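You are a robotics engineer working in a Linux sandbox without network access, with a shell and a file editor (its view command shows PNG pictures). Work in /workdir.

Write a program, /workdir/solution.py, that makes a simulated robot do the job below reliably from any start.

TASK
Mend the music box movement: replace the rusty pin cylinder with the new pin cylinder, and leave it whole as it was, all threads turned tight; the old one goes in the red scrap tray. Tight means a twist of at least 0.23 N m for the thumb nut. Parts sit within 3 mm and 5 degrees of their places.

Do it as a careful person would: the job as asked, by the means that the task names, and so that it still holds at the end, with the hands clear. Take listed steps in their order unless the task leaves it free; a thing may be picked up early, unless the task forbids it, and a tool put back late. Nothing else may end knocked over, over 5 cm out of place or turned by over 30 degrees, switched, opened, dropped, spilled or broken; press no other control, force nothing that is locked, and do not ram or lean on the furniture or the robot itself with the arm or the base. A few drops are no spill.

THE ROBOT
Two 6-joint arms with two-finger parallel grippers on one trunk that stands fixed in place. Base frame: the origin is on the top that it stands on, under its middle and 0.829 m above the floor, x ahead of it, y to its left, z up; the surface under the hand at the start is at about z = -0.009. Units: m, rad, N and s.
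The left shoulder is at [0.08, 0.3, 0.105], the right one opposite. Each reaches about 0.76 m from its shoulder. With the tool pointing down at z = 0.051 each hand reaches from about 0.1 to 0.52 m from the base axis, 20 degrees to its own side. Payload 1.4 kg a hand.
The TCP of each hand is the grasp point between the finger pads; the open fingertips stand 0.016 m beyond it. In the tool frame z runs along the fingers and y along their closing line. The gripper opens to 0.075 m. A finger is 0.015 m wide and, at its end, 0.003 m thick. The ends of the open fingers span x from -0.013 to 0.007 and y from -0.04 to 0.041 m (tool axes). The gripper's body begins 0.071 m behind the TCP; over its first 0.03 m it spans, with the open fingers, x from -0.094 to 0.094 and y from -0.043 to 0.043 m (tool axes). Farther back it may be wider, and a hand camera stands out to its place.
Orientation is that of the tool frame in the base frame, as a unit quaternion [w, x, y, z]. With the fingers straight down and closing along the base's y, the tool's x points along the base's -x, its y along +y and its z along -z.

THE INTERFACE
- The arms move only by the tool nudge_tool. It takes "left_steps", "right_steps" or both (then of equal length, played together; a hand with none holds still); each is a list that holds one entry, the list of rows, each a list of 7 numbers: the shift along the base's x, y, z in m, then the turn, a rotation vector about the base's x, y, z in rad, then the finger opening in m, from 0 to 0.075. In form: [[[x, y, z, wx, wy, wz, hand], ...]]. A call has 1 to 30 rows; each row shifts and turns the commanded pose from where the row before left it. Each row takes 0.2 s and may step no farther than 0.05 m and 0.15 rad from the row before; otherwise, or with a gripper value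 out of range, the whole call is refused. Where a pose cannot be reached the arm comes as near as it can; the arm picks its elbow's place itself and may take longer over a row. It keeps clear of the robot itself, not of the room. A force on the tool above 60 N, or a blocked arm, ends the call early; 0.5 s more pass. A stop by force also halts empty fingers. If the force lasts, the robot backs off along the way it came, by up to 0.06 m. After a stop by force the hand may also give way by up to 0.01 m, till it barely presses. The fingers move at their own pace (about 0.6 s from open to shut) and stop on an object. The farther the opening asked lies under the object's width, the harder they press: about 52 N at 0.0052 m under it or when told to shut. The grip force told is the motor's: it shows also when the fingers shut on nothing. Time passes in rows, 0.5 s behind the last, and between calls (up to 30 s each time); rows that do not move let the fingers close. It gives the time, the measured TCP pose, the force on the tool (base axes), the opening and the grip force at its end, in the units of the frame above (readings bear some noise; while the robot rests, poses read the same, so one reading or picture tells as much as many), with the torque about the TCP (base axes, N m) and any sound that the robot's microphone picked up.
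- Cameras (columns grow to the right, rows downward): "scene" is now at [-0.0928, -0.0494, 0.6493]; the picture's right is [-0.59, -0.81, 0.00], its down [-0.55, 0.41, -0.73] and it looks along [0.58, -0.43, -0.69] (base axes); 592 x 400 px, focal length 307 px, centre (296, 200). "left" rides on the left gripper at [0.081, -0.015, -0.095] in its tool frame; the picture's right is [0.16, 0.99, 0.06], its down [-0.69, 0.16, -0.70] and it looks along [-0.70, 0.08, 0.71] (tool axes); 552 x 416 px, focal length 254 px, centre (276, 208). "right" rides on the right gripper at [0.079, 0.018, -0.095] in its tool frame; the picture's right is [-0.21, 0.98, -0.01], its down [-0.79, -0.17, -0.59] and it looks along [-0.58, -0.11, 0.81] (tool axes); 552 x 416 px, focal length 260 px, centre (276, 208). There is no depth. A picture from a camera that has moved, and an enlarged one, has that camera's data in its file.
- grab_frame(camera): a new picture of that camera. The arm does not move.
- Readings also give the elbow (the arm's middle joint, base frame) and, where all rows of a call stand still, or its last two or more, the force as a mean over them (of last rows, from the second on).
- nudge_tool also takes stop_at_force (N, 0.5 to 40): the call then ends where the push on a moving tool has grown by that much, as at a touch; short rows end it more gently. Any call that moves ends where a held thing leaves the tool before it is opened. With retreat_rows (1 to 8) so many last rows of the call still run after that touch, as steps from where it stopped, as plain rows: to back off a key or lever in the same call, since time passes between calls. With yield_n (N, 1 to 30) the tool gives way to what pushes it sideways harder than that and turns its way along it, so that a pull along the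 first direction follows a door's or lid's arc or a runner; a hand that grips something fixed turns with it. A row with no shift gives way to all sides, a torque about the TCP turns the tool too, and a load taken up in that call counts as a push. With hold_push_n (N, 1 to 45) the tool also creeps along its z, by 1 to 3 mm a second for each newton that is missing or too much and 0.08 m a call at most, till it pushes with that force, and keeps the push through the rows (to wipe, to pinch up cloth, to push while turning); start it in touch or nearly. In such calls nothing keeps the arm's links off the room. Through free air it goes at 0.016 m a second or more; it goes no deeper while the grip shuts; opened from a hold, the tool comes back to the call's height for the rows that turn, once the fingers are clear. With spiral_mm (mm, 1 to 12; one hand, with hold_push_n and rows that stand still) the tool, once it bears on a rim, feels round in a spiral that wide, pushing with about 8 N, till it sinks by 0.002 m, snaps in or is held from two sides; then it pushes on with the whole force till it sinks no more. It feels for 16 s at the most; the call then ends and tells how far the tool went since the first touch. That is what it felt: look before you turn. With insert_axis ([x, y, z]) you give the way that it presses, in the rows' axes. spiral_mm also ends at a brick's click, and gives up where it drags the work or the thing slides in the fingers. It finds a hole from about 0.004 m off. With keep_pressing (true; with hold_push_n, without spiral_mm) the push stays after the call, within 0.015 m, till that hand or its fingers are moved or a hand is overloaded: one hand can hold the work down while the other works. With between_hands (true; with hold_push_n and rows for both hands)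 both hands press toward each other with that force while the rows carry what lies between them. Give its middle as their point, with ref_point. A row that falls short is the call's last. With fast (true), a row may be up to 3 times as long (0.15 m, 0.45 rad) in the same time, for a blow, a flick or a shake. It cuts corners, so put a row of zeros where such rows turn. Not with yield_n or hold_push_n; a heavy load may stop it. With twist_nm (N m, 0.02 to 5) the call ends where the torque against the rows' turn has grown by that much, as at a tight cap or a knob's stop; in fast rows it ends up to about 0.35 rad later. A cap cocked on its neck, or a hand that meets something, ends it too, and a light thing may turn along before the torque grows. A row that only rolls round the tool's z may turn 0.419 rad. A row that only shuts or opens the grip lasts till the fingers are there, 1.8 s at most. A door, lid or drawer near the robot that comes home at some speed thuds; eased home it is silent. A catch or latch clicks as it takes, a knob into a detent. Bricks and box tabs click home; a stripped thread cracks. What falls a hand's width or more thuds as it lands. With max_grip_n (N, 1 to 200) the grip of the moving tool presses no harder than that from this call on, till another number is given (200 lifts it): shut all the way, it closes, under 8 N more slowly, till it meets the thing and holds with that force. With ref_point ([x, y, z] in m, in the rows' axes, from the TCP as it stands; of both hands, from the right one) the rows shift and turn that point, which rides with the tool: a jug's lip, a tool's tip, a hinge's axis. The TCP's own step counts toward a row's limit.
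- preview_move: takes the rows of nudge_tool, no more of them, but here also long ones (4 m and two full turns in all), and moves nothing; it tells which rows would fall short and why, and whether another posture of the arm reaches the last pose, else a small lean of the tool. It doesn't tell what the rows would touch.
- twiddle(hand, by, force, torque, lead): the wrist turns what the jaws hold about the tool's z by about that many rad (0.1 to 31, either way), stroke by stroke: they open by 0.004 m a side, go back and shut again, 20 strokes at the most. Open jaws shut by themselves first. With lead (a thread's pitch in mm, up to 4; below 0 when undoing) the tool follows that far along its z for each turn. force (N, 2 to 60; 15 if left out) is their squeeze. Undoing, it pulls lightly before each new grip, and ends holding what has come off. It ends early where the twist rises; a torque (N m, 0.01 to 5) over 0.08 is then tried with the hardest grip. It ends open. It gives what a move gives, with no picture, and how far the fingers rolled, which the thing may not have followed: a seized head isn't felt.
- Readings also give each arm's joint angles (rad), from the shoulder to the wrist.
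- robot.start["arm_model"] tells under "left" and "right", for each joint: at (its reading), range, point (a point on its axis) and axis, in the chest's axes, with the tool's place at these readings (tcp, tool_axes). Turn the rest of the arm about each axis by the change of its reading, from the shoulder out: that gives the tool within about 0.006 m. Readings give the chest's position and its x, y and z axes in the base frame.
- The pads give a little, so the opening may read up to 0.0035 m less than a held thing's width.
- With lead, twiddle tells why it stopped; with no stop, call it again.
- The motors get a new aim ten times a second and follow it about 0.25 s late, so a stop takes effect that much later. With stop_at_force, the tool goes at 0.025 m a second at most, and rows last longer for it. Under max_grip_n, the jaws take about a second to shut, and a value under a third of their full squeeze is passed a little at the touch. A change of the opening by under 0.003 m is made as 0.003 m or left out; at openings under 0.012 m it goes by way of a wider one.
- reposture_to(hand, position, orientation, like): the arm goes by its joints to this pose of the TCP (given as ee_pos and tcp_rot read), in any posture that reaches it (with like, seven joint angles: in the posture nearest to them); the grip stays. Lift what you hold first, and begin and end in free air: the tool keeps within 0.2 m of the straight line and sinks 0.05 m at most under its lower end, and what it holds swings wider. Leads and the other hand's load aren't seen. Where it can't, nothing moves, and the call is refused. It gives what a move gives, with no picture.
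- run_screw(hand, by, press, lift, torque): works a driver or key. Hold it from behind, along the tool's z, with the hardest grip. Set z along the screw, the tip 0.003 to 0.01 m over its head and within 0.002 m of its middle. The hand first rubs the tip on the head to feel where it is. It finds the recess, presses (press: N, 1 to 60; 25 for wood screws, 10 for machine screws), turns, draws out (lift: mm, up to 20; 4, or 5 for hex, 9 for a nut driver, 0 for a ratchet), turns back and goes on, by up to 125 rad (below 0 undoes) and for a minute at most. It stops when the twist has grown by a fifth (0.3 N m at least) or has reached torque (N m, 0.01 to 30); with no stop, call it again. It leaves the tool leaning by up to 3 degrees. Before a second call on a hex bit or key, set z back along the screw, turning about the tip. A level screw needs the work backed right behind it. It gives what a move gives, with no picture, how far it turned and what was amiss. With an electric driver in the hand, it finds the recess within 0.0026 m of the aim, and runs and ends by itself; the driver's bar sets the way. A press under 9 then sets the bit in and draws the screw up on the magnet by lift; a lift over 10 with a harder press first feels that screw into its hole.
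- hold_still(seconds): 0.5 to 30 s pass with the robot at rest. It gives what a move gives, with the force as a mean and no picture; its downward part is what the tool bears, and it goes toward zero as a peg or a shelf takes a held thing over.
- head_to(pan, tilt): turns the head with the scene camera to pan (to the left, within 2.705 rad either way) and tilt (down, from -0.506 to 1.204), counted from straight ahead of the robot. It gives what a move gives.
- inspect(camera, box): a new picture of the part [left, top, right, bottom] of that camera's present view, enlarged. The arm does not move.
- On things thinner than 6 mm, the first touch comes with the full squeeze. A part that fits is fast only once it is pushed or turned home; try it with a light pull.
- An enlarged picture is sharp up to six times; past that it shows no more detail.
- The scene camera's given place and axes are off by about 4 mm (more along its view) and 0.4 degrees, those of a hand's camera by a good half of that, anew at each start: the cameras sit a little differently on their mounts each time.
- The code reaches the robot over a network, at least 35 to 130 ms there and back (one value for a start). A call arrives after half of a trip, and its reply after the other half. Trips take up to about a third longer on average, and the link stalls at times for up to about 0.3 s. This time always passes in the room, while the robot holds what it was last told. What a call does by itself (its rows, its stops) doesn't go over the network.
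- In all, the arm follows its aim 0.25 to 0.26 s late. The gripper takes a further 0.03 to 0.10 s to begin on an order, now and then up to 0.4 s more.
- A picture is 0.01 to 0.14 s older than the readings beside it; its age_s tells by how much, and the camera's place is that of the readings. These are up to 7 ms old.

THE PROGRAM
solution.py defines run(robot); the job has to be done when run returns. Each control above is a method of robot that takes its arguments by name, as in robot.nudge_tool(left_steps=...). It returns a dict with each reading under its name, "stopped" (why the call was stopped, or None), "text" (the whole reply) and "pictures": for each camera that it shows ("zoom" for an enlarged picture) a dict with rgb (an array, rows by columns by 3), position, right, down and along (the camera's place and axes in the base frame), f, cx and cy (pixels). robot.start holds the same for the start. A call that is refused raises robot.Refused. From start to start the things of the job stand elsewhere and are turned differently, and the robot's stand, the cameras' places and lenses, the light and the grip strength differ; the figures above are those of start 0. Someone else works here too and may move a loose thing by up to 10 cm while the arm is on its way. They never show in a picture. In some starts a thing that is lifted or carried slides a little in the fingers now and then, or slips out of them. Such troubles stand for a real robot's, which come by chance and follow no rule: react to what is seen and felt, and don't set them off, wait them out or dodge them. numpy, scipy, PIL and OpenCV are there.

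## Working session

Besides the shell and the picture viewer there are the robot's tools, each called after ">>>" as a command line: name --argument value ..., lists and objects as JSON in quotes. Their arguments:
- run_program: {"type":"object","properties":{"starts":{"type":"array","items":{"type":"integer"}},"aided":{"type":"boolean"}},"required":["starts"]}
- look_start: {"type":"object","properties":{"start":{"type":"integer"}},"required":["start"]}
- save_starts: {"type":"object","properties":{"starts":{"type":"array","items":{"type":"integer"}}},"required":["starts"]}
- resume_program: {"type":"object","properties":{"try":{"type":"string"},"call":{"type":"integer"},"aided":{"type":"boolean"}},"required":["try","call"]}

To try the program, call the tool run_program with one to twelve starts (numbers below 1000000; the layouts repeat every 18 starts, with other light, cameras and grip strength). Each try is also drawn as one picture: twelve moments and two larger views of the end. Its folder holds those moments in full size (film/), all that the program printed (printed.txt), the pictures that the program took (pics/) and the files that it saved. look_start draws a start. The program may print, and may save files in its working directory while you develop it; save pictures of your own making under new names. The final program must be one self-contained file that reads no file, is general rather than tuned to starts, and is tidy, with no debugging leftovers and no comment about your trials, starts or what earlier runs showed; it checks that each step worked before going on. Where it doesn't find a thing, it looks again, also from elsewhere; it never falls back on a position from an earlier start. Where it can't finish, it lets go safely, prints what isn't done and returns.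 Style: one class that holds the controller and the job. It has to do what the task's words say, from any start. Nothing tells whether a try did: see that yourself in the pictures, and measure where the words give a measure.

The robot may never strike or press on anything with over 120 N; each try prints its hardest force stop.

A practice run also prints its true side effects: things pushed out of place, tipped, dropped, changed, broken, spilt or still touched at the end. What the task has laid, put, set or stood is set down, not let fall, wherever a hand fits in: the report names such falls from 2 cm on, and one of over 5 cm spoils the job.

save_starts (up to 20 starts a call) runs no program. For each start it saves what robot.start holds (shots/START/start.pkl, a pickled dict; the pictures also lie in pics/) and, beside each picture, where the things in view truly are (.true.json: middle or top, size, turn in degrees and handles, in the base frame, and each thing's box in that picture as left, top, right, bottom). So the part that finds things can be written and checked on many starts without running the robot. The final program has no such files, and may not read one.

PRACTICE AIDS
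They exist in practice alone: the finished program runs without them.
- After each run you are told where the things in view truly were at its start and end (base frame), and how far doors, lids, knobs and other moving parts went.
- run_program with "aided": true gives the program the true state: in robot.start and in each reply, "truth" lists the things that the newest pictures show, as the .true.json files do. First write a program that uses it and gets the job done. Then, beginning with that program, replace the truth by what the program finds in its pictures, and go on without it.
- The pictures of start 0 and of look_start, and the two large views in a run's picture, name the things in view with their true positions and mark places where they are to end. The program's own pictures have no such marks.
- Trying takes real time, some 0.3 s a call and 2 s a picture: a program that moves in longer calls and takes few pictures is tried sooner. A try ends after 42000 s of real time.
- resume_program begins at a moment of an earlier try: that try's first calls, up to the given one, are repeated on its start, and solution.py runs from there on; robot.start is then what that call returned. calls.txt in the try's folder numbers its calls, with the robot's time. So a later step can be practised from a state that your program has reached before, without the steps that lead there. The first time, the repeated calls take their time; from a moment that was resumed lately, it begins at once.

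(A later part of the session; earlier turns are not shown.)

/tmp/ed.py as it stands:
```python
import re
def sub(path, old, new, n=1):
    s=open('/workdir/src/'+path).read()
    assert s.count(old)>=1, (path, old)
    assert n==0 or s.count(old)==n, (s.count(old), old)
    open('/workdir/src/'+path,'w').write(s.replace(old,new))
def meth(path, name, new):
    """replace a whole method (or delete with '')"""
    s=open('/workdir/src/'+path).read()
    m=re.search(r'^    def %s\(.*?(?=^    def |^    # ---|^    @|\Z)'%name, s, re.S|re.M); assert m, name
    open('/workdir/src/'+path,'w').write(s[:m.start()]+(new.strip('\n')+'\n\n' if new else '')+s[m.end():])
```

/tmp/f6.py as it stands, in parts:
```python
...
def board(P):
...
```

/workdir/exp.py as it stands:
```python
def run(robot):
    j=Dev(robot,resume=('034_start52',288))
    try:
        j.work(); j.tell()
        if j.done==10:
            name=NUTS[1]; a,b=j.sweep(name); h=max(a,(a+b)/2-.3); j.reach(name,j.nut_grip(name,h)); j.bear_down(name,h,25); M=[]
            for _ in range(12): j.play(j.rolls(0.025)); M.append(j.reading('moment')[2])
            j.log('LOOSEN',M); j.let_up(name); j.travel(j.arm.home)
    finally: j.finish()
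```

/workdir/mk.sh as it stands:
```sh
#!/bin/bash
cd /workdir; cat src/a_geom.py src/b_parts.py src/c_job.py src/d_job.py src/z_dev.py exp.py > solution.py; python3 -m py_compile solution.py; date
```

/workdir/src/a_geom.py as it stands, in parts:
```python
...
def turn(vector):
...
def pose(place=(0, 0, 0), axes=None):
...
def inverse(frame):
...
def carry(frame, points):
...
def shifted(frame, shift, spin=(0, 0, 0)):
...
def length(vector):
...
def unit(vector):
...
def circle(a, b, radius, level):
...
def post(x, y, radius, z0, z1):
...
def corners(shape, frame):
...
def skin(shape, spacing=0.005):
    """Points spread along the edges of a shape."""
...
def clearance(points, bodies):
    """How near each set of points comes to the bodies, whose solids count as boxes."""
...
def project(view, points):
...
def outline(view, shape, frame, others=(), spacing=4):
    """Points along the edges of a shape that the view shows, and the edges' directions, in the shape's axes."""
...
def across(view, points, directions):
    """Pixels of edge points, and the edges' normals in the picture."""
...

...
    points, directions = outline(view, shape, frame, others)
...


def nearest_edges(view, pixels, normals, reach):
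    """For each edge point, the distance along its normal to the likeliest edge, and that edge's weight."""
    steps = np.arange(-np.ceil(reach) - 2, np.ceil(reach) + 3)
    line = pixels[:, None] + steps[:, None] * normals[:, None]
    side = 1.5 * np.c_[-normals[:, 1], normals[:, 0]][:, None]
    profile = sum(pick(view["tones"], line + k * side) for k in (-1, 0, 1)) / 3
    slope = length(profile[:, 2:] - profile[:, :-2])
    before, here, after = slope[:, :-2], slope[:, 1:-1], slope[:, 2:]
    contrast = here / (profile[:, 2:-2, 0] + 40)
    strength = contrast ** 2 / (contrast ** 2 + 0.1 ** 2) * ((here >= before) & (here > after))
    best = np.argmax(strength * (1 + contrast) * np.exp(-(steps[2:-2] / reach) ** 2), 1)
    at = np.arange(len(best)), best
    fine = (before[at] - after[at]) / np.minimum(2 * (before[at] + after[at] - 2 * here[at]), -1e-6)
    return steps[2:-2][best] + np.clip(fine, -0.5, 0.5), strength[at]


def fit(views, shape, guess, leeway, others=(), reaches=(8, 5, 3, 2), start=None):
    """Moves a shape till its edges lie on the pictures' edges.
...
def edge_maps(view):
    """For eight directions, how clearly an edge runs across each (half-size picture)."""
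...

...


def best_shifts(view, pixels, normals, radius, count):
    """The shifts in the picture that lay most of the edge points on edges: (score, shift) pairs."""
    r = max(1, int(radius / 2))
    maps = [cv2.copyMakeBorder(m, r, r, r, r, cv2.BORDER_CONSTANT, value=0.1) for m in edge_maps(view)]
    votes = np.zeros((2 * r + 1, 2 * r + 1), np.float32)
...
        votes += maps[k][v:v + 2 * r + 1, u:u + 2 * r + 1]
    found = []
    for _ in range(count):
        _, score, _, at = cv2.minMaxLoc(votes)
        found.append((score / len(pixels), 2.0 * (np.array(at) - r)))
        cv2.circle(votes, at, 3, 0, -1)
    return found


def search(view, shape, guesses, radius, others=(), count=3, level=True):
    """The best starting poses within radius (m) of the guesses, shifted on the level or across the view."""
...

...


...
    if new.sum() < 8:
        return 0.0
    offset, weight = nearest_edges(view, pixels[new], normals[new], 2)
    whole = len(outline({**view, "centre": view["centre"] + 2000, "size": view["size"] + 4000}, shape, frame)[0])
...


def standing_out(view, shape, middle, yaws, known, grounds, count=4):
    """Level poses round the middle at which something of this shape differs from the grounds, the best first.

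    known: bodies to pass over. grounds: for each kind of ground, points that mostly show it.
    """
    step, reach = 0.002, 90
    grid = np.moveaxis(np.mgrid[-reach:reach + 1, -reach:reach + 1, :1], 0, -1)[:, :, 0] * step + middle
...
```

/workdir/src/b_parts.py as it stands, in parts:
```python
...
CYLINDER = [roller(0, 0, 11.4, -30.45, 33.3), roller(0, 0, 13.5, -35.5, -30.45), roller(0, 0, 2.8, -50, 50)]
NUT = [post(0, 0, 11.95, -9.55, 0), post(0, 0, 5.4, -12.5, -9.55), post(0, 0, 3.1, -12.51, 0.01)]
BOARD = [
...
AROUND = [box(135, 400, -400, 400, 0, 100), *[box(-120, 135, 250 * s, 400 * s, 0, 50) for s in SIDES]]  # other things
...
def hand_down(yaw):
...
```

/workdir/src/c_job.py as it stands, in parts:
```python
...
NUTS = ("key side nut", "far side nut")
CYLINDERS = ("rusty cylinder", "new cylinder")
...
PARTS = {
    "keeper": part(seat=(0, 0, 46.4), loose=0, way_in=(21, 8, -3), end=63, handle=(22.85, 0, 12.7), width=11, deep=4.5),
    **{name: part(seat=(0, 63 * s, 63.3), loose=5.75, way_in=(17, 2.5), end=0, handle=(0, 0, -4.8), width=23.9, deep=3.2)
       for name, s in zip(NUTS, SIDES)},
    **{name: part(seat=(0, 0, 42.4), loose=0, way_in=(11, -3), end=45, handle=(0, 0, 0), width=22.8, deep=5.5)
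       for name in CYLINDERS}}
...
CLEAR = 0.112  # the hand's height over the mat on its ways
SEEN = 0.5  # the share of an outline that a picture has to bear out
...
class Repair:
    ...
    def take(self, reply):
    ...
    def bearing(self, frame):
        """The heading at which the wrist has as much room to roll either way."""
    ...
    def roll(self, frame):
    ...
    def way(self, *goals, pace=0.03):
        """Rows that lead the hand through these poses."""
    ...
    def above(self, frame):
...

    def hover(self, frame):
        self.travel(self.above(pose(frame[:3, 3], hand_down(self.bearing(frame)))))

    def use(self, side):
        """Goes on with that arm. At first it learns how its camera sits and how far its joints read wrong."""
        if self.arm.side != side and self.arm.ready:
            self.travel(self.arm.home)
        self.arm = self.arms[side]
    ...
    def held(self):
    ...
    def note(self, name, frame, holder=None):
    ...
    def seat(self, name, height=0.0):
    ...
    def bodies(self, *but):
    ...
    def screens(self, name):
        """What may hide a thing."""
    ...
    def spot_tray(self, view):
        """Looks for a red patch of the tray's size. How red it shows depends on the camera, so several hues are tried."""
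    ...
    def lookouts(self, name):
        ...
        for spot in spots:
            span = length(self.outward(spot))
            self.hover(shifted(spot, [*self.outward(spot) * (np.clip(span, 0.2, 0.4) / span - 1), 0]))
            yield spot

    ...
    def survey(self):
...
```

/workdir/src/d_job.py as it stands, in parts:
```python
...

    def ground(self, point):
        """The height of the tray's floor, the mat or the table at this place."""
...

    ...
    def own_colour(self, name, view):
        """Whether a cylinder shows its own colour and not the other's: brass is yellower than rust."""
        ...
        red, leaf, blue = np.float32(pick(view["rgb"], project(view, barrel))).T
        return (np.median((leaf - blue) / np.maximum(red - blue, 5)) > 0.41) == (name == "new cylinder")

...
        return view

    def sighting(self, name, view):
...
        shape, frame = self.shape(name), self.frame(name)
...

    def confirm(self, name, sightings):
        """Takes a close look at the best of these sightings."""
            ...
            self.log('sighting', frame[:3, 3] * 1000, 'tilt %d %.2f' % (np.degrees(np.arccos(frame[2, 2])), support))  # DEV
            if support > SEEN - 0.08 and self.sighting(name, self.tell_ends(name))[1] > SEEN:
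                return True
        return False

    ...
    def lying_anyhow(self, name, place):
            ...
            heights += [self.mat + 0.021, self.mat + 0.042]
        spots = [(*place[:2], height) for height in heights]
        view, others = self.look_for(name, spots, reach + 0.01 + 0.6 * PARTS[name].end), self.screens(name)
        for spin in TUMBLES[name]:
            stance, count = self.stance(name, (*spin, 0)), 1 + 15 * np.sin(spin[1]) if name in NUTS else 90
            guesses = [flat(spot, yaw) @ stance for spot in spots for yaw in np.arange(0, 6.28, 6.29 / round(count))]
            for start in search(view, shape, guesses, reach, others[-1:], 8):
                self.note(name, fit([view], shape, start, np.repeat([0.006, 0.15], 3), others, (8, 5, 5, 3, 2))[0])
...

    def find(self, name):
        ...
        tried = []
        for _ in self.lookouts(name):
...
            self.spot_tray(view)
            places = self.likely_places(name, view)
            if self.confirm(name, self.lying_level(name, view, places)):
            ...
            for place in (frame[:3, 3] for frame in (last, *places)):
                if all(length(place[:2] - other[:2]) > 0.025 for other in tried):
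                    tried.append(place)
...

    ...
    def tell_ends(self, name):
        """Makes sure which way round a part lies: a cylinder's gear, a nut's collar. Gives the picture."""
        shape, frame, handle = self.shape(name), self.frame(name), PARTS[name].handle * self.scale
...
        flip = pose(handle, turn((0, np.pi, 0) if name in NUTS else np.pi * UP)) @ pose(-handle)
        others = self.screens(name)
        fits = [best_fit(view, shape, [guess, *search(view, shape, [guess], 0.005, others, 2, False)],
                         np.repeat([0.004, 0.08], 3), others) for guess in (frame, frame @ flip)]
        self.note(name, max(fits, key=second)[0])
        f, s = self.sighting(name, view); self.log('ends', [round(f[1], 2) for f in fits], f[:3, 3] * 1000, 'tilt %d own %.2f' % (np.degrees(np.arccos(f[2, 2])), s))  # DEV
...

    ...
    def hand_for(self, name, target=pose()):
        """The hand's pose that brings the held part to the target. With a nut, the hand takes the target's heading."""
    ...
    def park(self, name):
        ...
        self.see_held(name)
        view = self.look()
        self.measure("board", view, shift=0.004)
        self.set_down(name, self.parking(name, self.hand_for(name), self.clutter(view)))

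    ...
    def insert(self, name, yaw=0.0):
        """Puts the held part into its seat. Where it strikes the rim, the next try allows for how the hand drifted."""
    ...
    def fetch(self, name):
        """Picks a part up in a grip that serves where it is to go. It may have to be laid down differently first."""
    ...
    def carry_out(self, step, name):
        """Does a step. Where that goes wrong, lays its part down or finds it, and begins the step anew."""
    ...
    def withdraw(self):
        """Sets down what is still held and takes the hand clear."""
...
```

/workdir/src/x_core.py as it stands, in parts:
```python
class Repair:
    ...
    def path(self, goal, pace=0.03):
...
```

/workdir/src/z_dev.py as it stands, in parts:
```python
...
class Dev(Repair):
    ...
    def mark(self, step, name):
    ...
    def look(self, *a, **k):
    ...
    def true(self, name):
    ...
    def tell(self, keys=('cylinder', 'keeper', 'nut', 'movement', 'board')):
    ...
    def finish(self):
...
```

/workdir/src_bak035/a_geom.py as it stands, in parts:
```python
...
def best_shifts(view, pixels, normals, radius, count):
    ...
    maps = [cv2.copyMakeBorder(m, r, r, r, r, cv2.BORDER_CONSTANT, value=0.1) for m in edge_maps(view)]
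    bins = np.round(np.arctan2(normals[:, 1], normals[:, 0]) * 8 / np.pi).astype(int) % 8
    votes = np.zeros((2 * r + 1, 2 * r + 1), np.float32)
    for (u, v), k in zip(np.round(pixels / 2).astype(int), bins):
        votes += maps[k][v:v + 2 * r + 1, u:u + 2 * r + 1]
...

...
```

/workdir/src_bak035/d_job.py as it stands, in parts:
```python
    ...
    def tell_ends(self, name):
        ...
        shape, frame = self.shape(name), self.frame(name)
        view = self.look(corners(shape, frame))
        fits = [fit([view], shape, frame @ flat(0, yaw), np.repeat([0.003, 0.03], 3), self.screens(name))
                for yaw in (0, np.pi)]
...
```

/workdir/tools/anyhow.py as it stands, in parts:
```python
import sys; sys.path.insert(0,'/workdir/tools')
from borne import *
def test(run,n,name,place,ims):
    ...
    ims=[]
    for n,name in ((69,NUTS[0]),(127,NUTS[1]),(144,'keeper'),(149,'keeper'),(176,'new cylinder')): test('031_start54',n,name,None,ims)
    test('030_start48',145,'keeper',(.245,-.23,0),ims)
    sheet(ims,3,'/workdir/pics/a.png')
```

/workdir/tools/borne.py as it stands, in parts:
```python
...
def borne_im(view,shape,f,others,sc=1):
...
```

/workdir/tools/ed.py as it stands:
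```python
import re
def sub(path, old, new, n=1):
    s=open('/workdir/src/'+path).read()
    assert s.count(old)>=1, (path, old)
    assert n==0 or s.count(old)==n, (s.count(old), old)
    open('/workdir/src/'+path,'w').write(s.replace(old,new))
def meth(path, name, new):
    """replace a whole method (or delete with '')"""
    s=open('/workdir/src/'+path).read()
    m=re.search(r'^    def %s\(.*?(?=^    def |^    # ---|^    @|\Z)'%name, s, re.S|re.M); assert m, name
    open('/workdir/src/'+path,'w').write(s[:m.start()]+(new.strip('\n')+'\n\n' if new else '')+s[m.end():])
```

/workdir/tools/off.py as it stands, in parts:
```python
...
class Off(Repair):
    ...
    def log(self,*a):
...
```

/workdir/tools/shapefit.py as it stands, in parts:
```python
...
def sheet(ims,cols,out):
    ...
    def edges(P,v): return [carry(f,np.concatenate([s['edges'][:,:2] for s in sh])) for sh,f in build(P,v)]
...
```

View /workdir/pics/a.png

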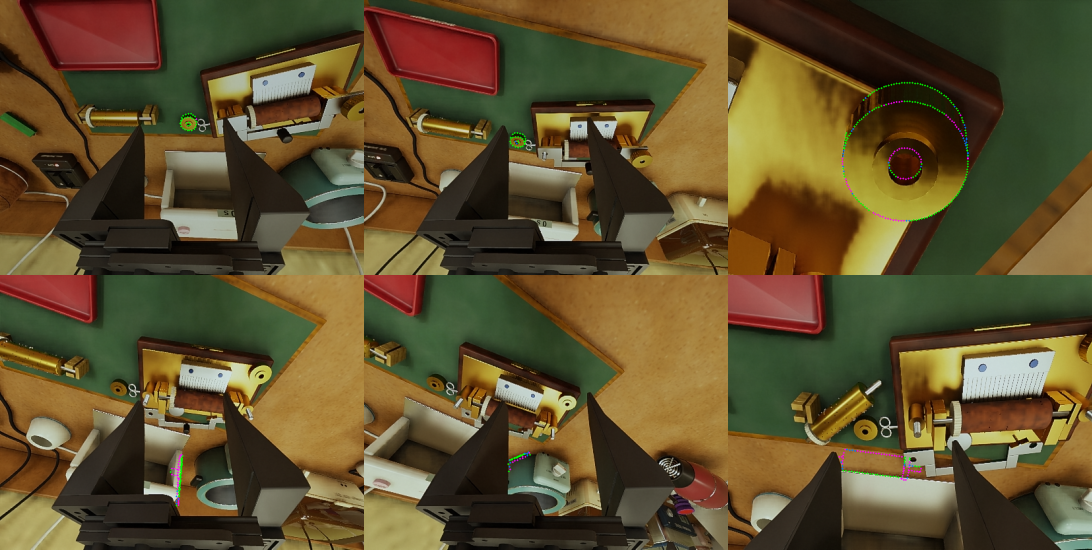

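```bash
cd /workdir && python3 - <<'EOF'
import sys; sys.path.insert(0,'tools')
from ed import *
s=open('src/a_geom.py').read()
a=s.index('def own_support'); b=s.index('def standing_out')
s=s[:a]+'''def discount(view, known, screens):
    """Marks the edges of known bodies in a view, so that they do not count for anything else."""
    maps = np.array(edge_maps(view))
    marks = np.zeros(maps.shape, np.uint8)
    for shape, frame in known:
        for k, v, u in zip(*cells(*traced(view, shape, frame, screens))):
            cv2.circle(marks[k], (int(u), int(v)), round(1 + view["f"] / 350), 1, -1)
    view["known"] = marks + np.roll(marks, 1, 0) + np.roll(marks, -1, 0) > 0
    view["maps"] = np.where(view["known"], np.minimum(maps, 0.2), maps)


def own_support(view, shape, frame, screens):
    """The share of a shape's outline that a view bears out apart from the marked edges."""
    pixels, normals = traced(view, shape, frame, screens)
    new = ~view["known"][cells(pixels, normals)]
    if new.sum() < 8:
        return 0.0
    offset, weight = nearest_edges(view, pixels[new], normals[new], 2)
    whole = len(outline({**view, "centre": view["centre"] + 2000, "size": view["size"] + 4000}, shape, frame)[0])
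    return np.sum(weight * np.exp(-(offset / 1.5) ** 2)) / max(new.sum(), 0.5 * whole)


'''+s[b:]
open('src/a_geom.py','w').write(s)
sub('a_geom.py','''def nearest_edges(''','''def traced(view, shape, frame, others):
    points, directions = outline(view, shape, frame, others)
    return across(view, carry(frame, points), directions @ frame[:3, :3].T)


def nearest_edges(''')
sub('a_geom.py','''def best_shifts(''','''def cells(pixels, normals):
    """The edge map, the row and the column of each edge point."""
    return np.int32(np.round(np.arctan2(normals[:, 1], normals[:, 0]) * 8 / np.pi)) % 8, *np.int32(pixels.T[::-1] / 2 + 0.5)


def best_shifts(''')
sub('a_geom.py','''    bins = np.round(np.arctan2(normals[:, 1], normals[:, 0]) * 8 / np.pi).astype(int) % 8
''','')
sub('a_geom.py','for (u, v), k in zip(np.round(pixels / 2).astype(int), bins):','for k, v, u in zip(*cells(pixels, normals)):')
s=open('src/a_geom.py').read(); a=s.index('def standing_out'); s=s[:a]+s[a:].replace('cells','grid'); open('src/a_geom.py','w').write(s)
meth('d_job.py','sighting','''
    def look_for(self, name, *where):
        """A new picture in which the edges of all other things are discounted."""
        view = self.look(*where)
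        discount(view, self.bodies(name), self.screens(name))
        return view

    def sighting(self, name, view):
        """A part's pose as noted, and how surely the view shows it there. It has to rest on something."""
        shape, frame = self.shape(name), self.frame(name)
        points = carry(frame, skin(shape))
        gap = min(points[:, 2].min() - self.ground(frame[:3, 3]), clearance(points, self.bodies(name)))
        possible = abs(gap) < 0.012 and clearance(frame[None, :3, 3], [(AROUND[:1], self.frame("board"))]) > 0
        return frame, own_support(view, shape, frame, self.screens(name)) * possible * self.own_colour(name, view)
''')
sub('d_job.py','view, others = self.look(spots, reach','view, others = self.look_for(name, spots, reach')
sub('d_job.py','''            view = self.look()
            self.spot_tray(view)
''','''            view = self.look_for(name)
            self.spot_tray(view)
''')
sub('d_job.py','''        view = self.look(corners(shape, frame))
        flip''','''        view = self.look_for(name, corners(shape, frame))
        flip''')
sub('d_job.py','if name in NUTS else 60','if name in NUTS else 90')
sub('d_job.py','others[-1:], 5)','others[-1:], 8)')
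EOF
cat > /tmp/t.py <<'EOF'
import sys; sys.path.insert(0,'/workdir/tools')
from anyhow import *
ims=[]
for n,name,key in ((143,'keeper','keeper'),(176,'new cylinder','new pin'),(180,'new cylinder','new pin')):
    o=Off('031_start54',n); T=sorted(o.true(key),key=lambda t:t['centre'][1])[-(name==NUTS[1])]; print('true',T['centre'],T['tilt'])
    o,S=test('031_start54',n,name,np.array(T['centre'])+(.015,-.015,0),[])
test('030_start48',145,'keeper',(.245,-.23,0),[])
for run,n,name in (('031_start54',70,NUTS[0]),('031_start54',74,NUTS[0]),('031_start54',128,NUTS[1]),('031_start54',132,NUTS[1]),('032_start38',69,NUTS[0]),('032_start38',99,NUTS[0])):
    o,S=test(run,n,name,None,[]); o.note(name,S[0][0]); o.tell_ends(name); f=o.frame(name); h=PARTS[name].handle
    for g in sorted((f,f@pose(h,turn((0,np.pi,0)))@pose(-h)),key=lambda g:g[2,2])[:1]:
        g,s=fit([o.v],o.shape(name),g,np.repeat([.003,.03],3),o.screens(name),(3,2)); u,v=np.int32(project(o.v,g[:3,3]))
        ims.append(cv2.getRectSubPix(borne_im(o.v,o.shape(name),g,o.screens(name)),(280,280),(int(u),int(v))))
sheet(ims,3,'/workdir/pics/a.png')
EOF
python3 /tmp/t.py | tr -s ' '
```

```text
true [0.385, -0.163, 0.009] 0
031_start54 143 keeper 6.1s 0.54 [ 411. -195. 7.] t45; 0.53 [ 401. -196. 18.] t44; 0.51 [ 401. -196. 18.] t44; 0.51 [ 409. -180. 6.] t44;
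95 0.56 0.67
true [0.335, -0.303, 0.011] 4
031_start54 176 new cylinder 1.4s 0.44 [ 333. -307. 20.] t13; 0.40 [ 334. -305. 16.] t0; 0.39 [ 334. -306. 21.] t11; 0.36 [ 334. -304. 23.] t16;
84 0.44 0.64
true [0.335, -0.303, 0.011] 4
031_start54 180 new cylinder 1.4s 0.51 [ 334. -303. 18.] t3; 0.47 [ 339. -306. 26.] t18; 0.43 [ 335. -301. 18.] t3; 0.43 [ 336. -302. 17.] t3;
83 0.51 0.71
030_start48 145 keeper 3.8s 0.79 [ 283. -235. 33.] t90; 0.68 [ 280. -240. 36.] t89; 0.66 [ 284. -229. 34.] t90; 0.61 [ 280. -246. 33.] t90;
217 0.79 0.87
031_start54 70 key side nut 3.2s 0.76 [ 352. -282. 13.] t0; 0.76 [ 352. -282. 13.] t0; 0.76 [ 352. -282. 13.] t0; 0.76 [ 352. -282. 13.] t0;
197 0.76 0.8
ends [0.76, 0.65] [ 352.5 -282.4 12.7] tilt 0 own 0.76
273 0.65 0.69
031_start54 74 key side nut 2.7s 0.75 [ 352. -281. 13.] t0; 0.75 [ 352. -281. 13.] t0; 0.75 [ 352. -281. 13.] t0; 0.65 [ 353. -281. 3.] t179;
172 0.75 0.82
ends [0.75, 0.65] [ 352.5 -280.9 12.3] tilt 0 own 0.74
237 0.65 0.71
031_start54 128 far side nut 3.7s 0.52 [ 261. -110. 35.] t0; 0.51 [ 261. -110. 35.] t0; 0.45 [ 261. -110. 26.] t179; 0.44 [ 261. -110. 26.] t179;
253 0.56 0.64
ends [0.55, 0.47] [ 260.6 -110.3 35.3] tilt 0 own 0.51
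347 0.47 0.57
031_start54 132 far side nut 3.3s 0.65 [ 259. -108. 36.] t0; 0.65 [ 259. -108. 36.] t0; 0.59 [ 259. -108. 26.] t179; 0.59 [ 259. -108. 26.] t178;
260 0.7 0.76
ends [0.7, 0.6] [ 259.1 -108.3 35.6] tilt 0 own 0.65
361 0.6 0.66
032_start38 69 key side nut 2.7s 0.87 [ 306. -285. 16.] t0; 0.87 [ 306. -285. 16.] t0; 0.87 [ 306. -285. 16.] t0; 0.86 [ 306. -285. 16.] t0;
201 0.87 0.89
ends [0.87, 0.54] [ 306.4 -284.6 15.9] tilt 0 own 0.87
280 0.54 0.56
032_start38 99 key side nut 3.2s 0.86 [ 307. -281. 16.] t0; 0.86 [ 307. -281. 16.] t0; 0.86 [ 307. -281. 16.] t0; 0.86 [ 307. -281. 16.] t0;
221 0.86 0.89
ends [0.86, 0.53] [ 307.1 -280.7 15.7] tilt 0 own 0.86
309 0.53 0.56
```

View /workdir/pics/a.png

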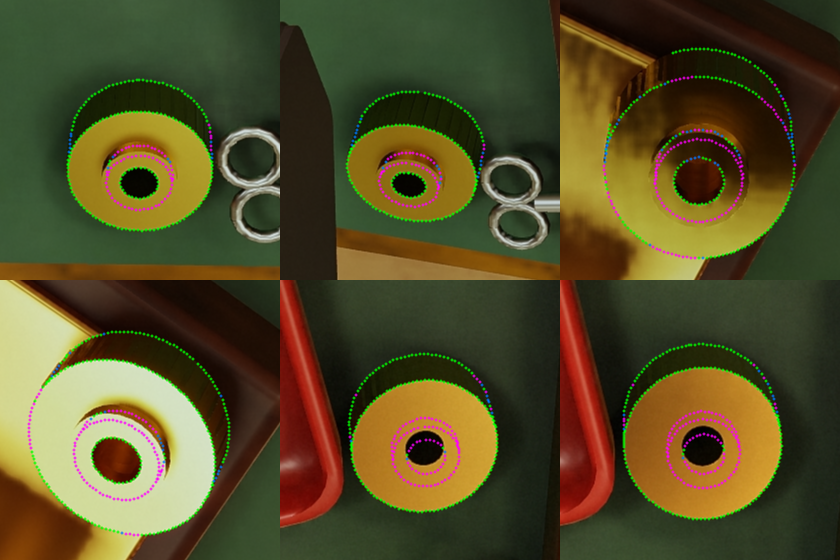

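```bash
cd /workdir && python3 - <<'EOF'
import sys; sys.path.insert(0,'tools')
from ed import *
sub('b_parts.py','post(0, 0, 5.4, -12.5, -9.55)','post(0, 0, 6.5, -12.5, -9.55)')
sub('d_job.py','self.note(name, max(fits, key=second)[0])','self.note(name, max(fits, key=lambda pair: pair[1] * len(outline(view, shape, pair[0], others)[0]))[0])')
meth('c_job.py','hover','''
    def hover(self, frame):
        """Takes the hand over a place, or as near to that as suits the arm."""
        outward = self.outward(frame)
        frame = shifted(frame, [*unit(outward) * np.clip(length(outward), 0.2, 0.43) - outward, 0])
        self.travel(pose((*frame[:2, 3], self.mat + CLEAR), hand_down(self.bearing(frame))))
''')
sub('c_job.py','''            span = length(self.outward(spot))
            self.hover(shifted(spot, [*self.outward(spot) * (np.clip(span, 0.2, 0.4) / span - 1), 0]))
''','''            self.hover(spot)
''')
sub('d_job.py','''            if support > SEEN - 0.08 and self.sighting(name, self.tell_ends(name))[1] > SEEN:
                return True
''','''            if support > SEEN - 0.1:
                self.hover(frame)
                if self.sighting(name, self.tell_ends(name))[1] > SEEN:
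                    return True
''')
sub('d_job.py','''        spots = [(*place[:2], height) for height in heights]
''','''        spots = [(*place[:2], height) for height in heights]
        self.hover(pose(place))
''')
sub('d_job.py','*search(view, shape, [guess], 0.005, others, 2, False)','*search(view, shape, [guess], 0.01, others, 3, False)')
sub('d_job.py','''                if all(length(place[:2] - other[:2]) > 0.025 for other in tried):''','''                if all(length(place[:2] - other[:2]) > 0.025 for other in tried) and not self.behind(place):''')
sub('d_job.py','''abs(gap) < 0.012 and clearance(frame[None, :3, 3], [(AROUND[:1], self.frame("board"))]) > 0''','''abs(gap) < 0.012 and not self.behind(frame[:3, 3])''')
sub('d_job.py','''    def ground(self''','''    def behind(self, point):
        """Whether a place is among the things behind the board."""
        return carry(inverse(self.frame("board")), point)[0] > AROUND[0]["corners"][:, 0].min()

    def ground(self''')
EOF
echo "    def hover(self,f): pass" >> tools/off.py
cat > exp_drop.py <<'EOF'
class Dropper(Dev):
    armed=False
    def travel(self, goal):
        if self.armed and self.held() and length(goal[:2,3]-self.frame('hand')[:2,3])>.03:
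            self.armed=False; name=self.held()[0]
            rows=self.way(self.above(self.frame('hand')),self.above(goal)); k=self.rng.integers(len(rows)//3,len(rows))+1
            local=self.things[name][1]; self.note(name,self.frame(name),'room'); self.arm.opening=0
            steps=[[*map(float,r),0.0 if i<k-1 else float(PARTS[name].width*self.scale+.003)] for i,r in enumerate(rows[:k+2])]
            self.take(self.robot.nudge_tool(**{self.arm.side+'_steps':[steps]},fast=True)); self.arm.aim=self.arm.read
            self.note(name,self.frame('hand')@local); self.log('DROP',name,self.n,carry(inverse(self.frame('movement')),self.frame(name)[:3,3])*1000)
            raise LookupError('test drop')
        super().travel(goal)
    def find(self,name):
        key={'keeper':'keeper','rusty cylinder':'rusty','new cylinder':'new pin'}.get(name,'nut')
        try: super().find(name)
        finally:
            f=self.frame(name); self.log('FOUND',name,self.n,f[:3,3]*1000,'tilt %d'%np.degrees(np.arccos(f[2,2]))); self.tell((key,))
    def again(self,name):
        self.fetch(name)
        if self.armed: self.travel(self.above(self.hand_for(name,self.seat(name)@pose((-.03,0,0)))))
        self.park(name)
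def run(robot):
    j=Dropper(robot); j.rng=np.random.default_rng(int(abs(robot.start['right_ee_pos'][0])*1e5+abs(robot.start['left_ee_pos'][2])*1e7))
    import io,contextlib
    try:
        j.survey(); j.use('right')
        for step,name in [(j.take_off,NUTS[0]),(j.take_off,NUTS[1]),(j.take_off,'keeper'),(j.scrap,CYLINDERS[0]),(j.put_in,CYLINDERS[1]),(j.put_in,'keeper'),(j.again,NUTS[0]),(j.again,NUTS[1])]:
            try:
                j.mark(step,name); j.armed=True
                with contextlib.redirect_stdout(io.StringIO()): j.carry_out(step,name)
            except RuntimeError as e:
                j.log('SKIP',name,e); print('SKIP',name,e); j.armed=False; j.withdraw()
        j.tell()
    finally: j.finish()
EOF
cp exp_drop.py exp.py; ./mk.sh
```

```text
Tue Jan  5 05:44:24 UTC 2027
```

>>> run_program --starts '[39]' --aided true

```text
start 39: the program ran to its end; ended at 1739 s after 969 calls; force stops 1, the hardest at 60 N; side effects: the hand isn't clear of music nut0; picture: runs/036_start39/film.png
truly, at the start (base frame, m): new pin cylinder middle [0.395, -0.289, 0.03], turned -86.0 degrees; bearing keeper middle [0.383, -0.084, 0.065], turned -86.0 degrees; thumb nut middle [0.37, -0.02, 0.067], turned -105.0 degrees; thumb nut middle [0.379, -0.149, 0.067], turned 113.0 degrees; rusty pin cylinder middle [0.374, -0.084, 0.051], turned -86.0 degrees; red scrap tray top [0.298, -0.292, 0.011], turned -86.0 degrees; hair dryer switch middle [0.34, 0.344, 0.046], turned to -0.0 degrees (shut 0.0, open 50.0); roller heater lid middle [0.514, 0.308, 0.1], turned to -0.0 degrees (shut 0.0, open 95.0); roller heater switch middle [0.45, 0.229, 0.027], turned to -0.0 degrees (shut 0.0, open 50.0); hair dryer middle [0.325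, 0.31, 0.035], turned -86.0 degrees; hot roller middle [0.343, 0.402, 0.029], turned 94.0 degrees; red scrap tray middle [0.298, -0.292, 0.015], turned -86.0 degrees; roller heater middle [0.515, 0.308, 0.034], turned -86.0 degrees; repair board middle [0.338, -0.17, 0.017], turned -86.0 degrees; curling wand switch middle [0.318, -0.452, 0.043], turned to -0.0 degrees (shut 0.0, open 50.0); curling wand cord middle [0.576, -0.351, 0.048]
truly, at the end (base frame, m): new pin cylinder middle [0.425, -0.223, 0.036], turned -89.0 degrees; bearing keeper middle [0.493, -0.1, 0.016], turned -89.0 degrees; thumb nut middle [0.34, -0.104, 0.013], turned 169.0 degrees; thumb nut middle [0.296, -0.094, 0.013], turned 83.0 degrees; rusty pin cylinder middle [0.323, -0.3, 0.024], turned -89.0 degrees; red scrap tray top [0.321, -0.298, 0.011], turned -89.0 degrees; music box movement middle [0.421, -0.095, 0.039], turned -89.0 degrees; repair board middle [0.37, -0.176, 0.017], turned -90.0 degrees; hair dryer switch middle [0.34, 0.344, 0.046], turned to -0.0 degrees (shut 0.0, open 50.0); roller heater lid middle [0.514, 0.308, 0.1], turned to -0.0 degrees (shut 0.0, open 95.0); roller heater switch middle [0.45, 0.229, 0.027], turned to -0.0 degrees (shut 0.0, open 50.0); hair dryer middle [0.325, 0.31, 0.035], turned -86.0 degrees; hot roller middle [0.343, 0.402, 0.029], turned 94.0 degrees; roller heater middle [0.515, 0.308, 0.034], turned -86.0 degrees; red scrap tray middle [0.321, -0.298, 0.015], turned -89.0 degrees; wax heat dial middle [0.433, 0.077, 0.039], turned to 0.0 degrees (shut 0.0, open 140.0)
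truly, parts that move: hair dryer switch turns from 0 (shut) to 50 (open) degrees: -0 at the start, -0 to -0 on the way, -0 at the end; roller heater lid turns from 0 (shut) to 95 (open) degrees: -0 at the start, -0 to -0 on the way, -0 at the end; roller heater switch turns from 0 (shut) to 50 (open) degrees: -0 at the start, -0 to -0 on the way, -0 at the end; curling wand switch turns from 0 (shut) to 50 (open) degrees: -0 at the start, -0 to -0 on the way, -0 at the end; wax heat dial turns from 0 (shut) to 140 (open) degrees: 0 at the start, 0 to 0 on the way, 0 at the end; cleaner start button slides from 0 (shut) to 3 (open) mm: -0 at the start, -0 to -0 on the way, -0 at the end; nail lamp button slides from 0 (shut) to 3 (open) mm: -0 at the start, -0 to -0 on the way, -0 at the end; lavender oil bottle pump slides from 0 (shut) to 14 (open) mm: -0 at the start, -0 to -0 on the way, -0 at the end
SKIP keeper the keeper is not in sight
SKIP new cylinder the new cylinder is not in sight
SKIP keeper no hand can take the keeper
```

```bash
cd /workdir && cat > dl <<'EOF'
#!/bin/bash
# drop summary
/workdir/lg $1 | grep -A1 -E "^FOUND" --no-group-separator -e "^DROP" -e "^SKIP" -e "^=====" -e "^[A-Za-z]*Error" -e "^FOUND" -e "lean -?[2-9][0-9]" -e "lean -?1[0-9][0-9]" 2>/dev/null | awk '/^TRUE/{if(p)print; p=0; next} /^FOUND/{p=1;print;next} /^(DROP|SKIP|=====|[A-Za-z]*Error|parking)/{p=0;print}' | grep -v "test drop" | cut -c1-130
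EOF
sed -i 's/grep -A1 -E "^FOUND" /grep -A1 -E /' dl; chmod +x dl; ./dl 036_start39
```

```text
===== 0 take_off key side nut after call 13
DROP key side nut 76 [-85 -88.7 103.6]
FOUND key side nut 82 [276.1 -175.9 3.7] tilt 179
TRUE thumb [370 -21 67] y-105 t0; thumb [283 -174 13] y95 t180;
parking key side nut [-68 70] gap 14.0 0 lean -138 yaw -175
parking key side nut [-72 70] gap 14.5 0 lean -138 yaw -176
LookupError: the key side nut is not where it was
FOUND key side nut 119 [254.5 -97 17.1] tilt 89
TRUE thumb [370 -21 67] y-105 t0; thumb [255 -97 19] y-79 t90;
LookupError: the key side nut is not where it was
FOUND key side nut 158 [261.6 -101.6 17.9] tilt 89
TRUE thumb [380 -32 67] y-105 t0; thumb [262 -101 19] y101 t90;
parking key side nut [-64 70] gap 14.9 0 lean 69 yaw 3
parking key side nut [-64 90] gap 15.4 3 lean 69 yaw 3
LookupError: the key side nut is not where it was
FOUND key side nut 200 [280 -79.6 17.1] tilt 0
TRUE thumb [383 -32 67] y-105 t0; thumb [286 -79 13] y175 t0;
===== 0 take_off far side nut after call 220
DROP far side nut 285 [-88.4 -90.9 104.5]
FOUND far side nut 291 [314.2 -164.2 16.5] tilt 0
TRUE thumb [322 -161 13] y-163 t0; thumb [268 -105 13] y131 t0;
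parking far side nut [-36 -10] gap 13.5 0 lean 29 yaw 3
parking far side nut [-36 -10] gap 10.5 0 lean 29 yaw 3
===== 0 take_off keeper after call 308
DROP keeper 319 [-77.3 4.7 87.1]
FOUND keeper 371 [506.6 -168.8 -3.5] tilt 0
TRUE beari [396 -96 65] y-86 t0;
SKIP keeper the keeper is not in sight
===== 0 scrap rusty cylinder after call 373
LookupError: the fingers do not get round the rusty cylinder
FOUND rusty cylinder 431 [381.5 -99.1 48.2] tilt 1
TRUE rusty [389 -96 51] y-86 t150;
LookupError: the fingers do not get round the rusty cylinder
FOUND rusty cylinder 494 [402.3 -94.9 47.8] tilt 0
TRUE rusty [410 -93 51] y-89 t150;
LookupError: the fingers do not get round the rusty cylinder
FOUND rusty cylinder 535 [403.2 -95.7 46.5] tilt 0
TRUE rusty [411 -93 51] y-89 t150;
LookupError: the fingers do not get round the rusty cylinder
FOUND rusty cylinder 597 [405.3 -94.2 46.6] tilt 0
TRUE rusty [412 -92 51] y-89 t150;
LookupError: the fingers do not get round the rusty cylinder
FOUND rusty cylinder 631 [415.5 -97.8 47.1] tilt 0
TRUE rusty [421 -93 51] y-90 t150;
DROP rusty cylinder 643 [-124.2 -205.6 104.4]
FOUND rusty cylinder 649 [270.1 -191.2 15.5] tilt 2
TRUE rusty [278 -188 19] y-13 t71;
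===== 0 put_in new cylinder after call 671
LookupError: the new cylinder is not where it was
FOUND new cylinder 679 [409.8 -304.1 25.9] tilt 1
TRUE new p [418 -298 30] y-90 t0;
DROP new cylinder 693 [-1.9 -60.5 103.5]
FOUND new cylinder 750 [450.2 271.9 21.6] tilt 12
TRUE new p [424 -222 36] y-86 t42;
SKIP new cylinder the new cylinder is not in sight
===== 0 put_in keeper after call 752
SKIP keeper no hand can take the keeper
===== 0 again key side nut after call 754
LookupError: the key side nut is not where it was
FOUND key side nut 762 [329.4 -191.2 15.9] tilt 0
TRUE thumb [337 -186 13] y-168 t0; thumb [294 -95 13] y127 t0;
DROP key side nut 771 [-31 -64.2 107.9]
FOUND key side nut 778 [321.9 -174.5 3.7] tilt 179
TRUE thumb [330 -172 13] y-5 t180; thumb [294 -95 13] y127 t0;
parking key side nut [-32 30] gap 15.8 0 lean -159 yaw 137
parking key side nut [-44 30] gap 17.9 25 lean -159 yaw 92
LookupError: the key side nut is not where it was
FOUND key side nut 815 [298 -164 4.5] tilt 179
TRUE thumb [306 -160 13] y46 t180; thumb [294 -94 13] y125 t0;
LookupError: the key side nut is not where it was
FOUND key side nut 838 [287.1 -95.9 16.9] tilt 0
TRUE thumb [317 -170 13] y43 t180; thumb [294 -94 13] y125 t0;
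===== 0 again far side nut after call 858
LookupError: the far side nut is not where it was
FOUND far side nut 866 [309.8 -172.6 3.6] tilt 179
TRUE thumb [317 -170 13] y43 t180; thumb [296 -94 13] y83 t0;
parking far side nut [-72 -10] gap 14.7 0 lean -138 yaw 134
parking far side nut [-76 -10] gap 14.0 19 lean -138 yaw 90
parking far side nut [-76 0] gap 14.0 0 lean -61 yaw 90
parking far side nut [-76 0] gap 14.0 32 lean -60 yaw 90
LookupError: the far side nut is not where it was
FOUND far side nut 917 [286.4 -174.5 15.5] tilt 2
TRUE thumb [294 -172 13] y-165 t0; thumb [296 -94 13] y83 t0;
DROP far side nut 928 [-27.6 62.7 107.7]
FOUND far side nut 951 [337.1 -109.5 16.5] tilt 0
TRUE thumb [343 -107 13] y-179 t0; thumb [296 -94 13] y83 t0;
```

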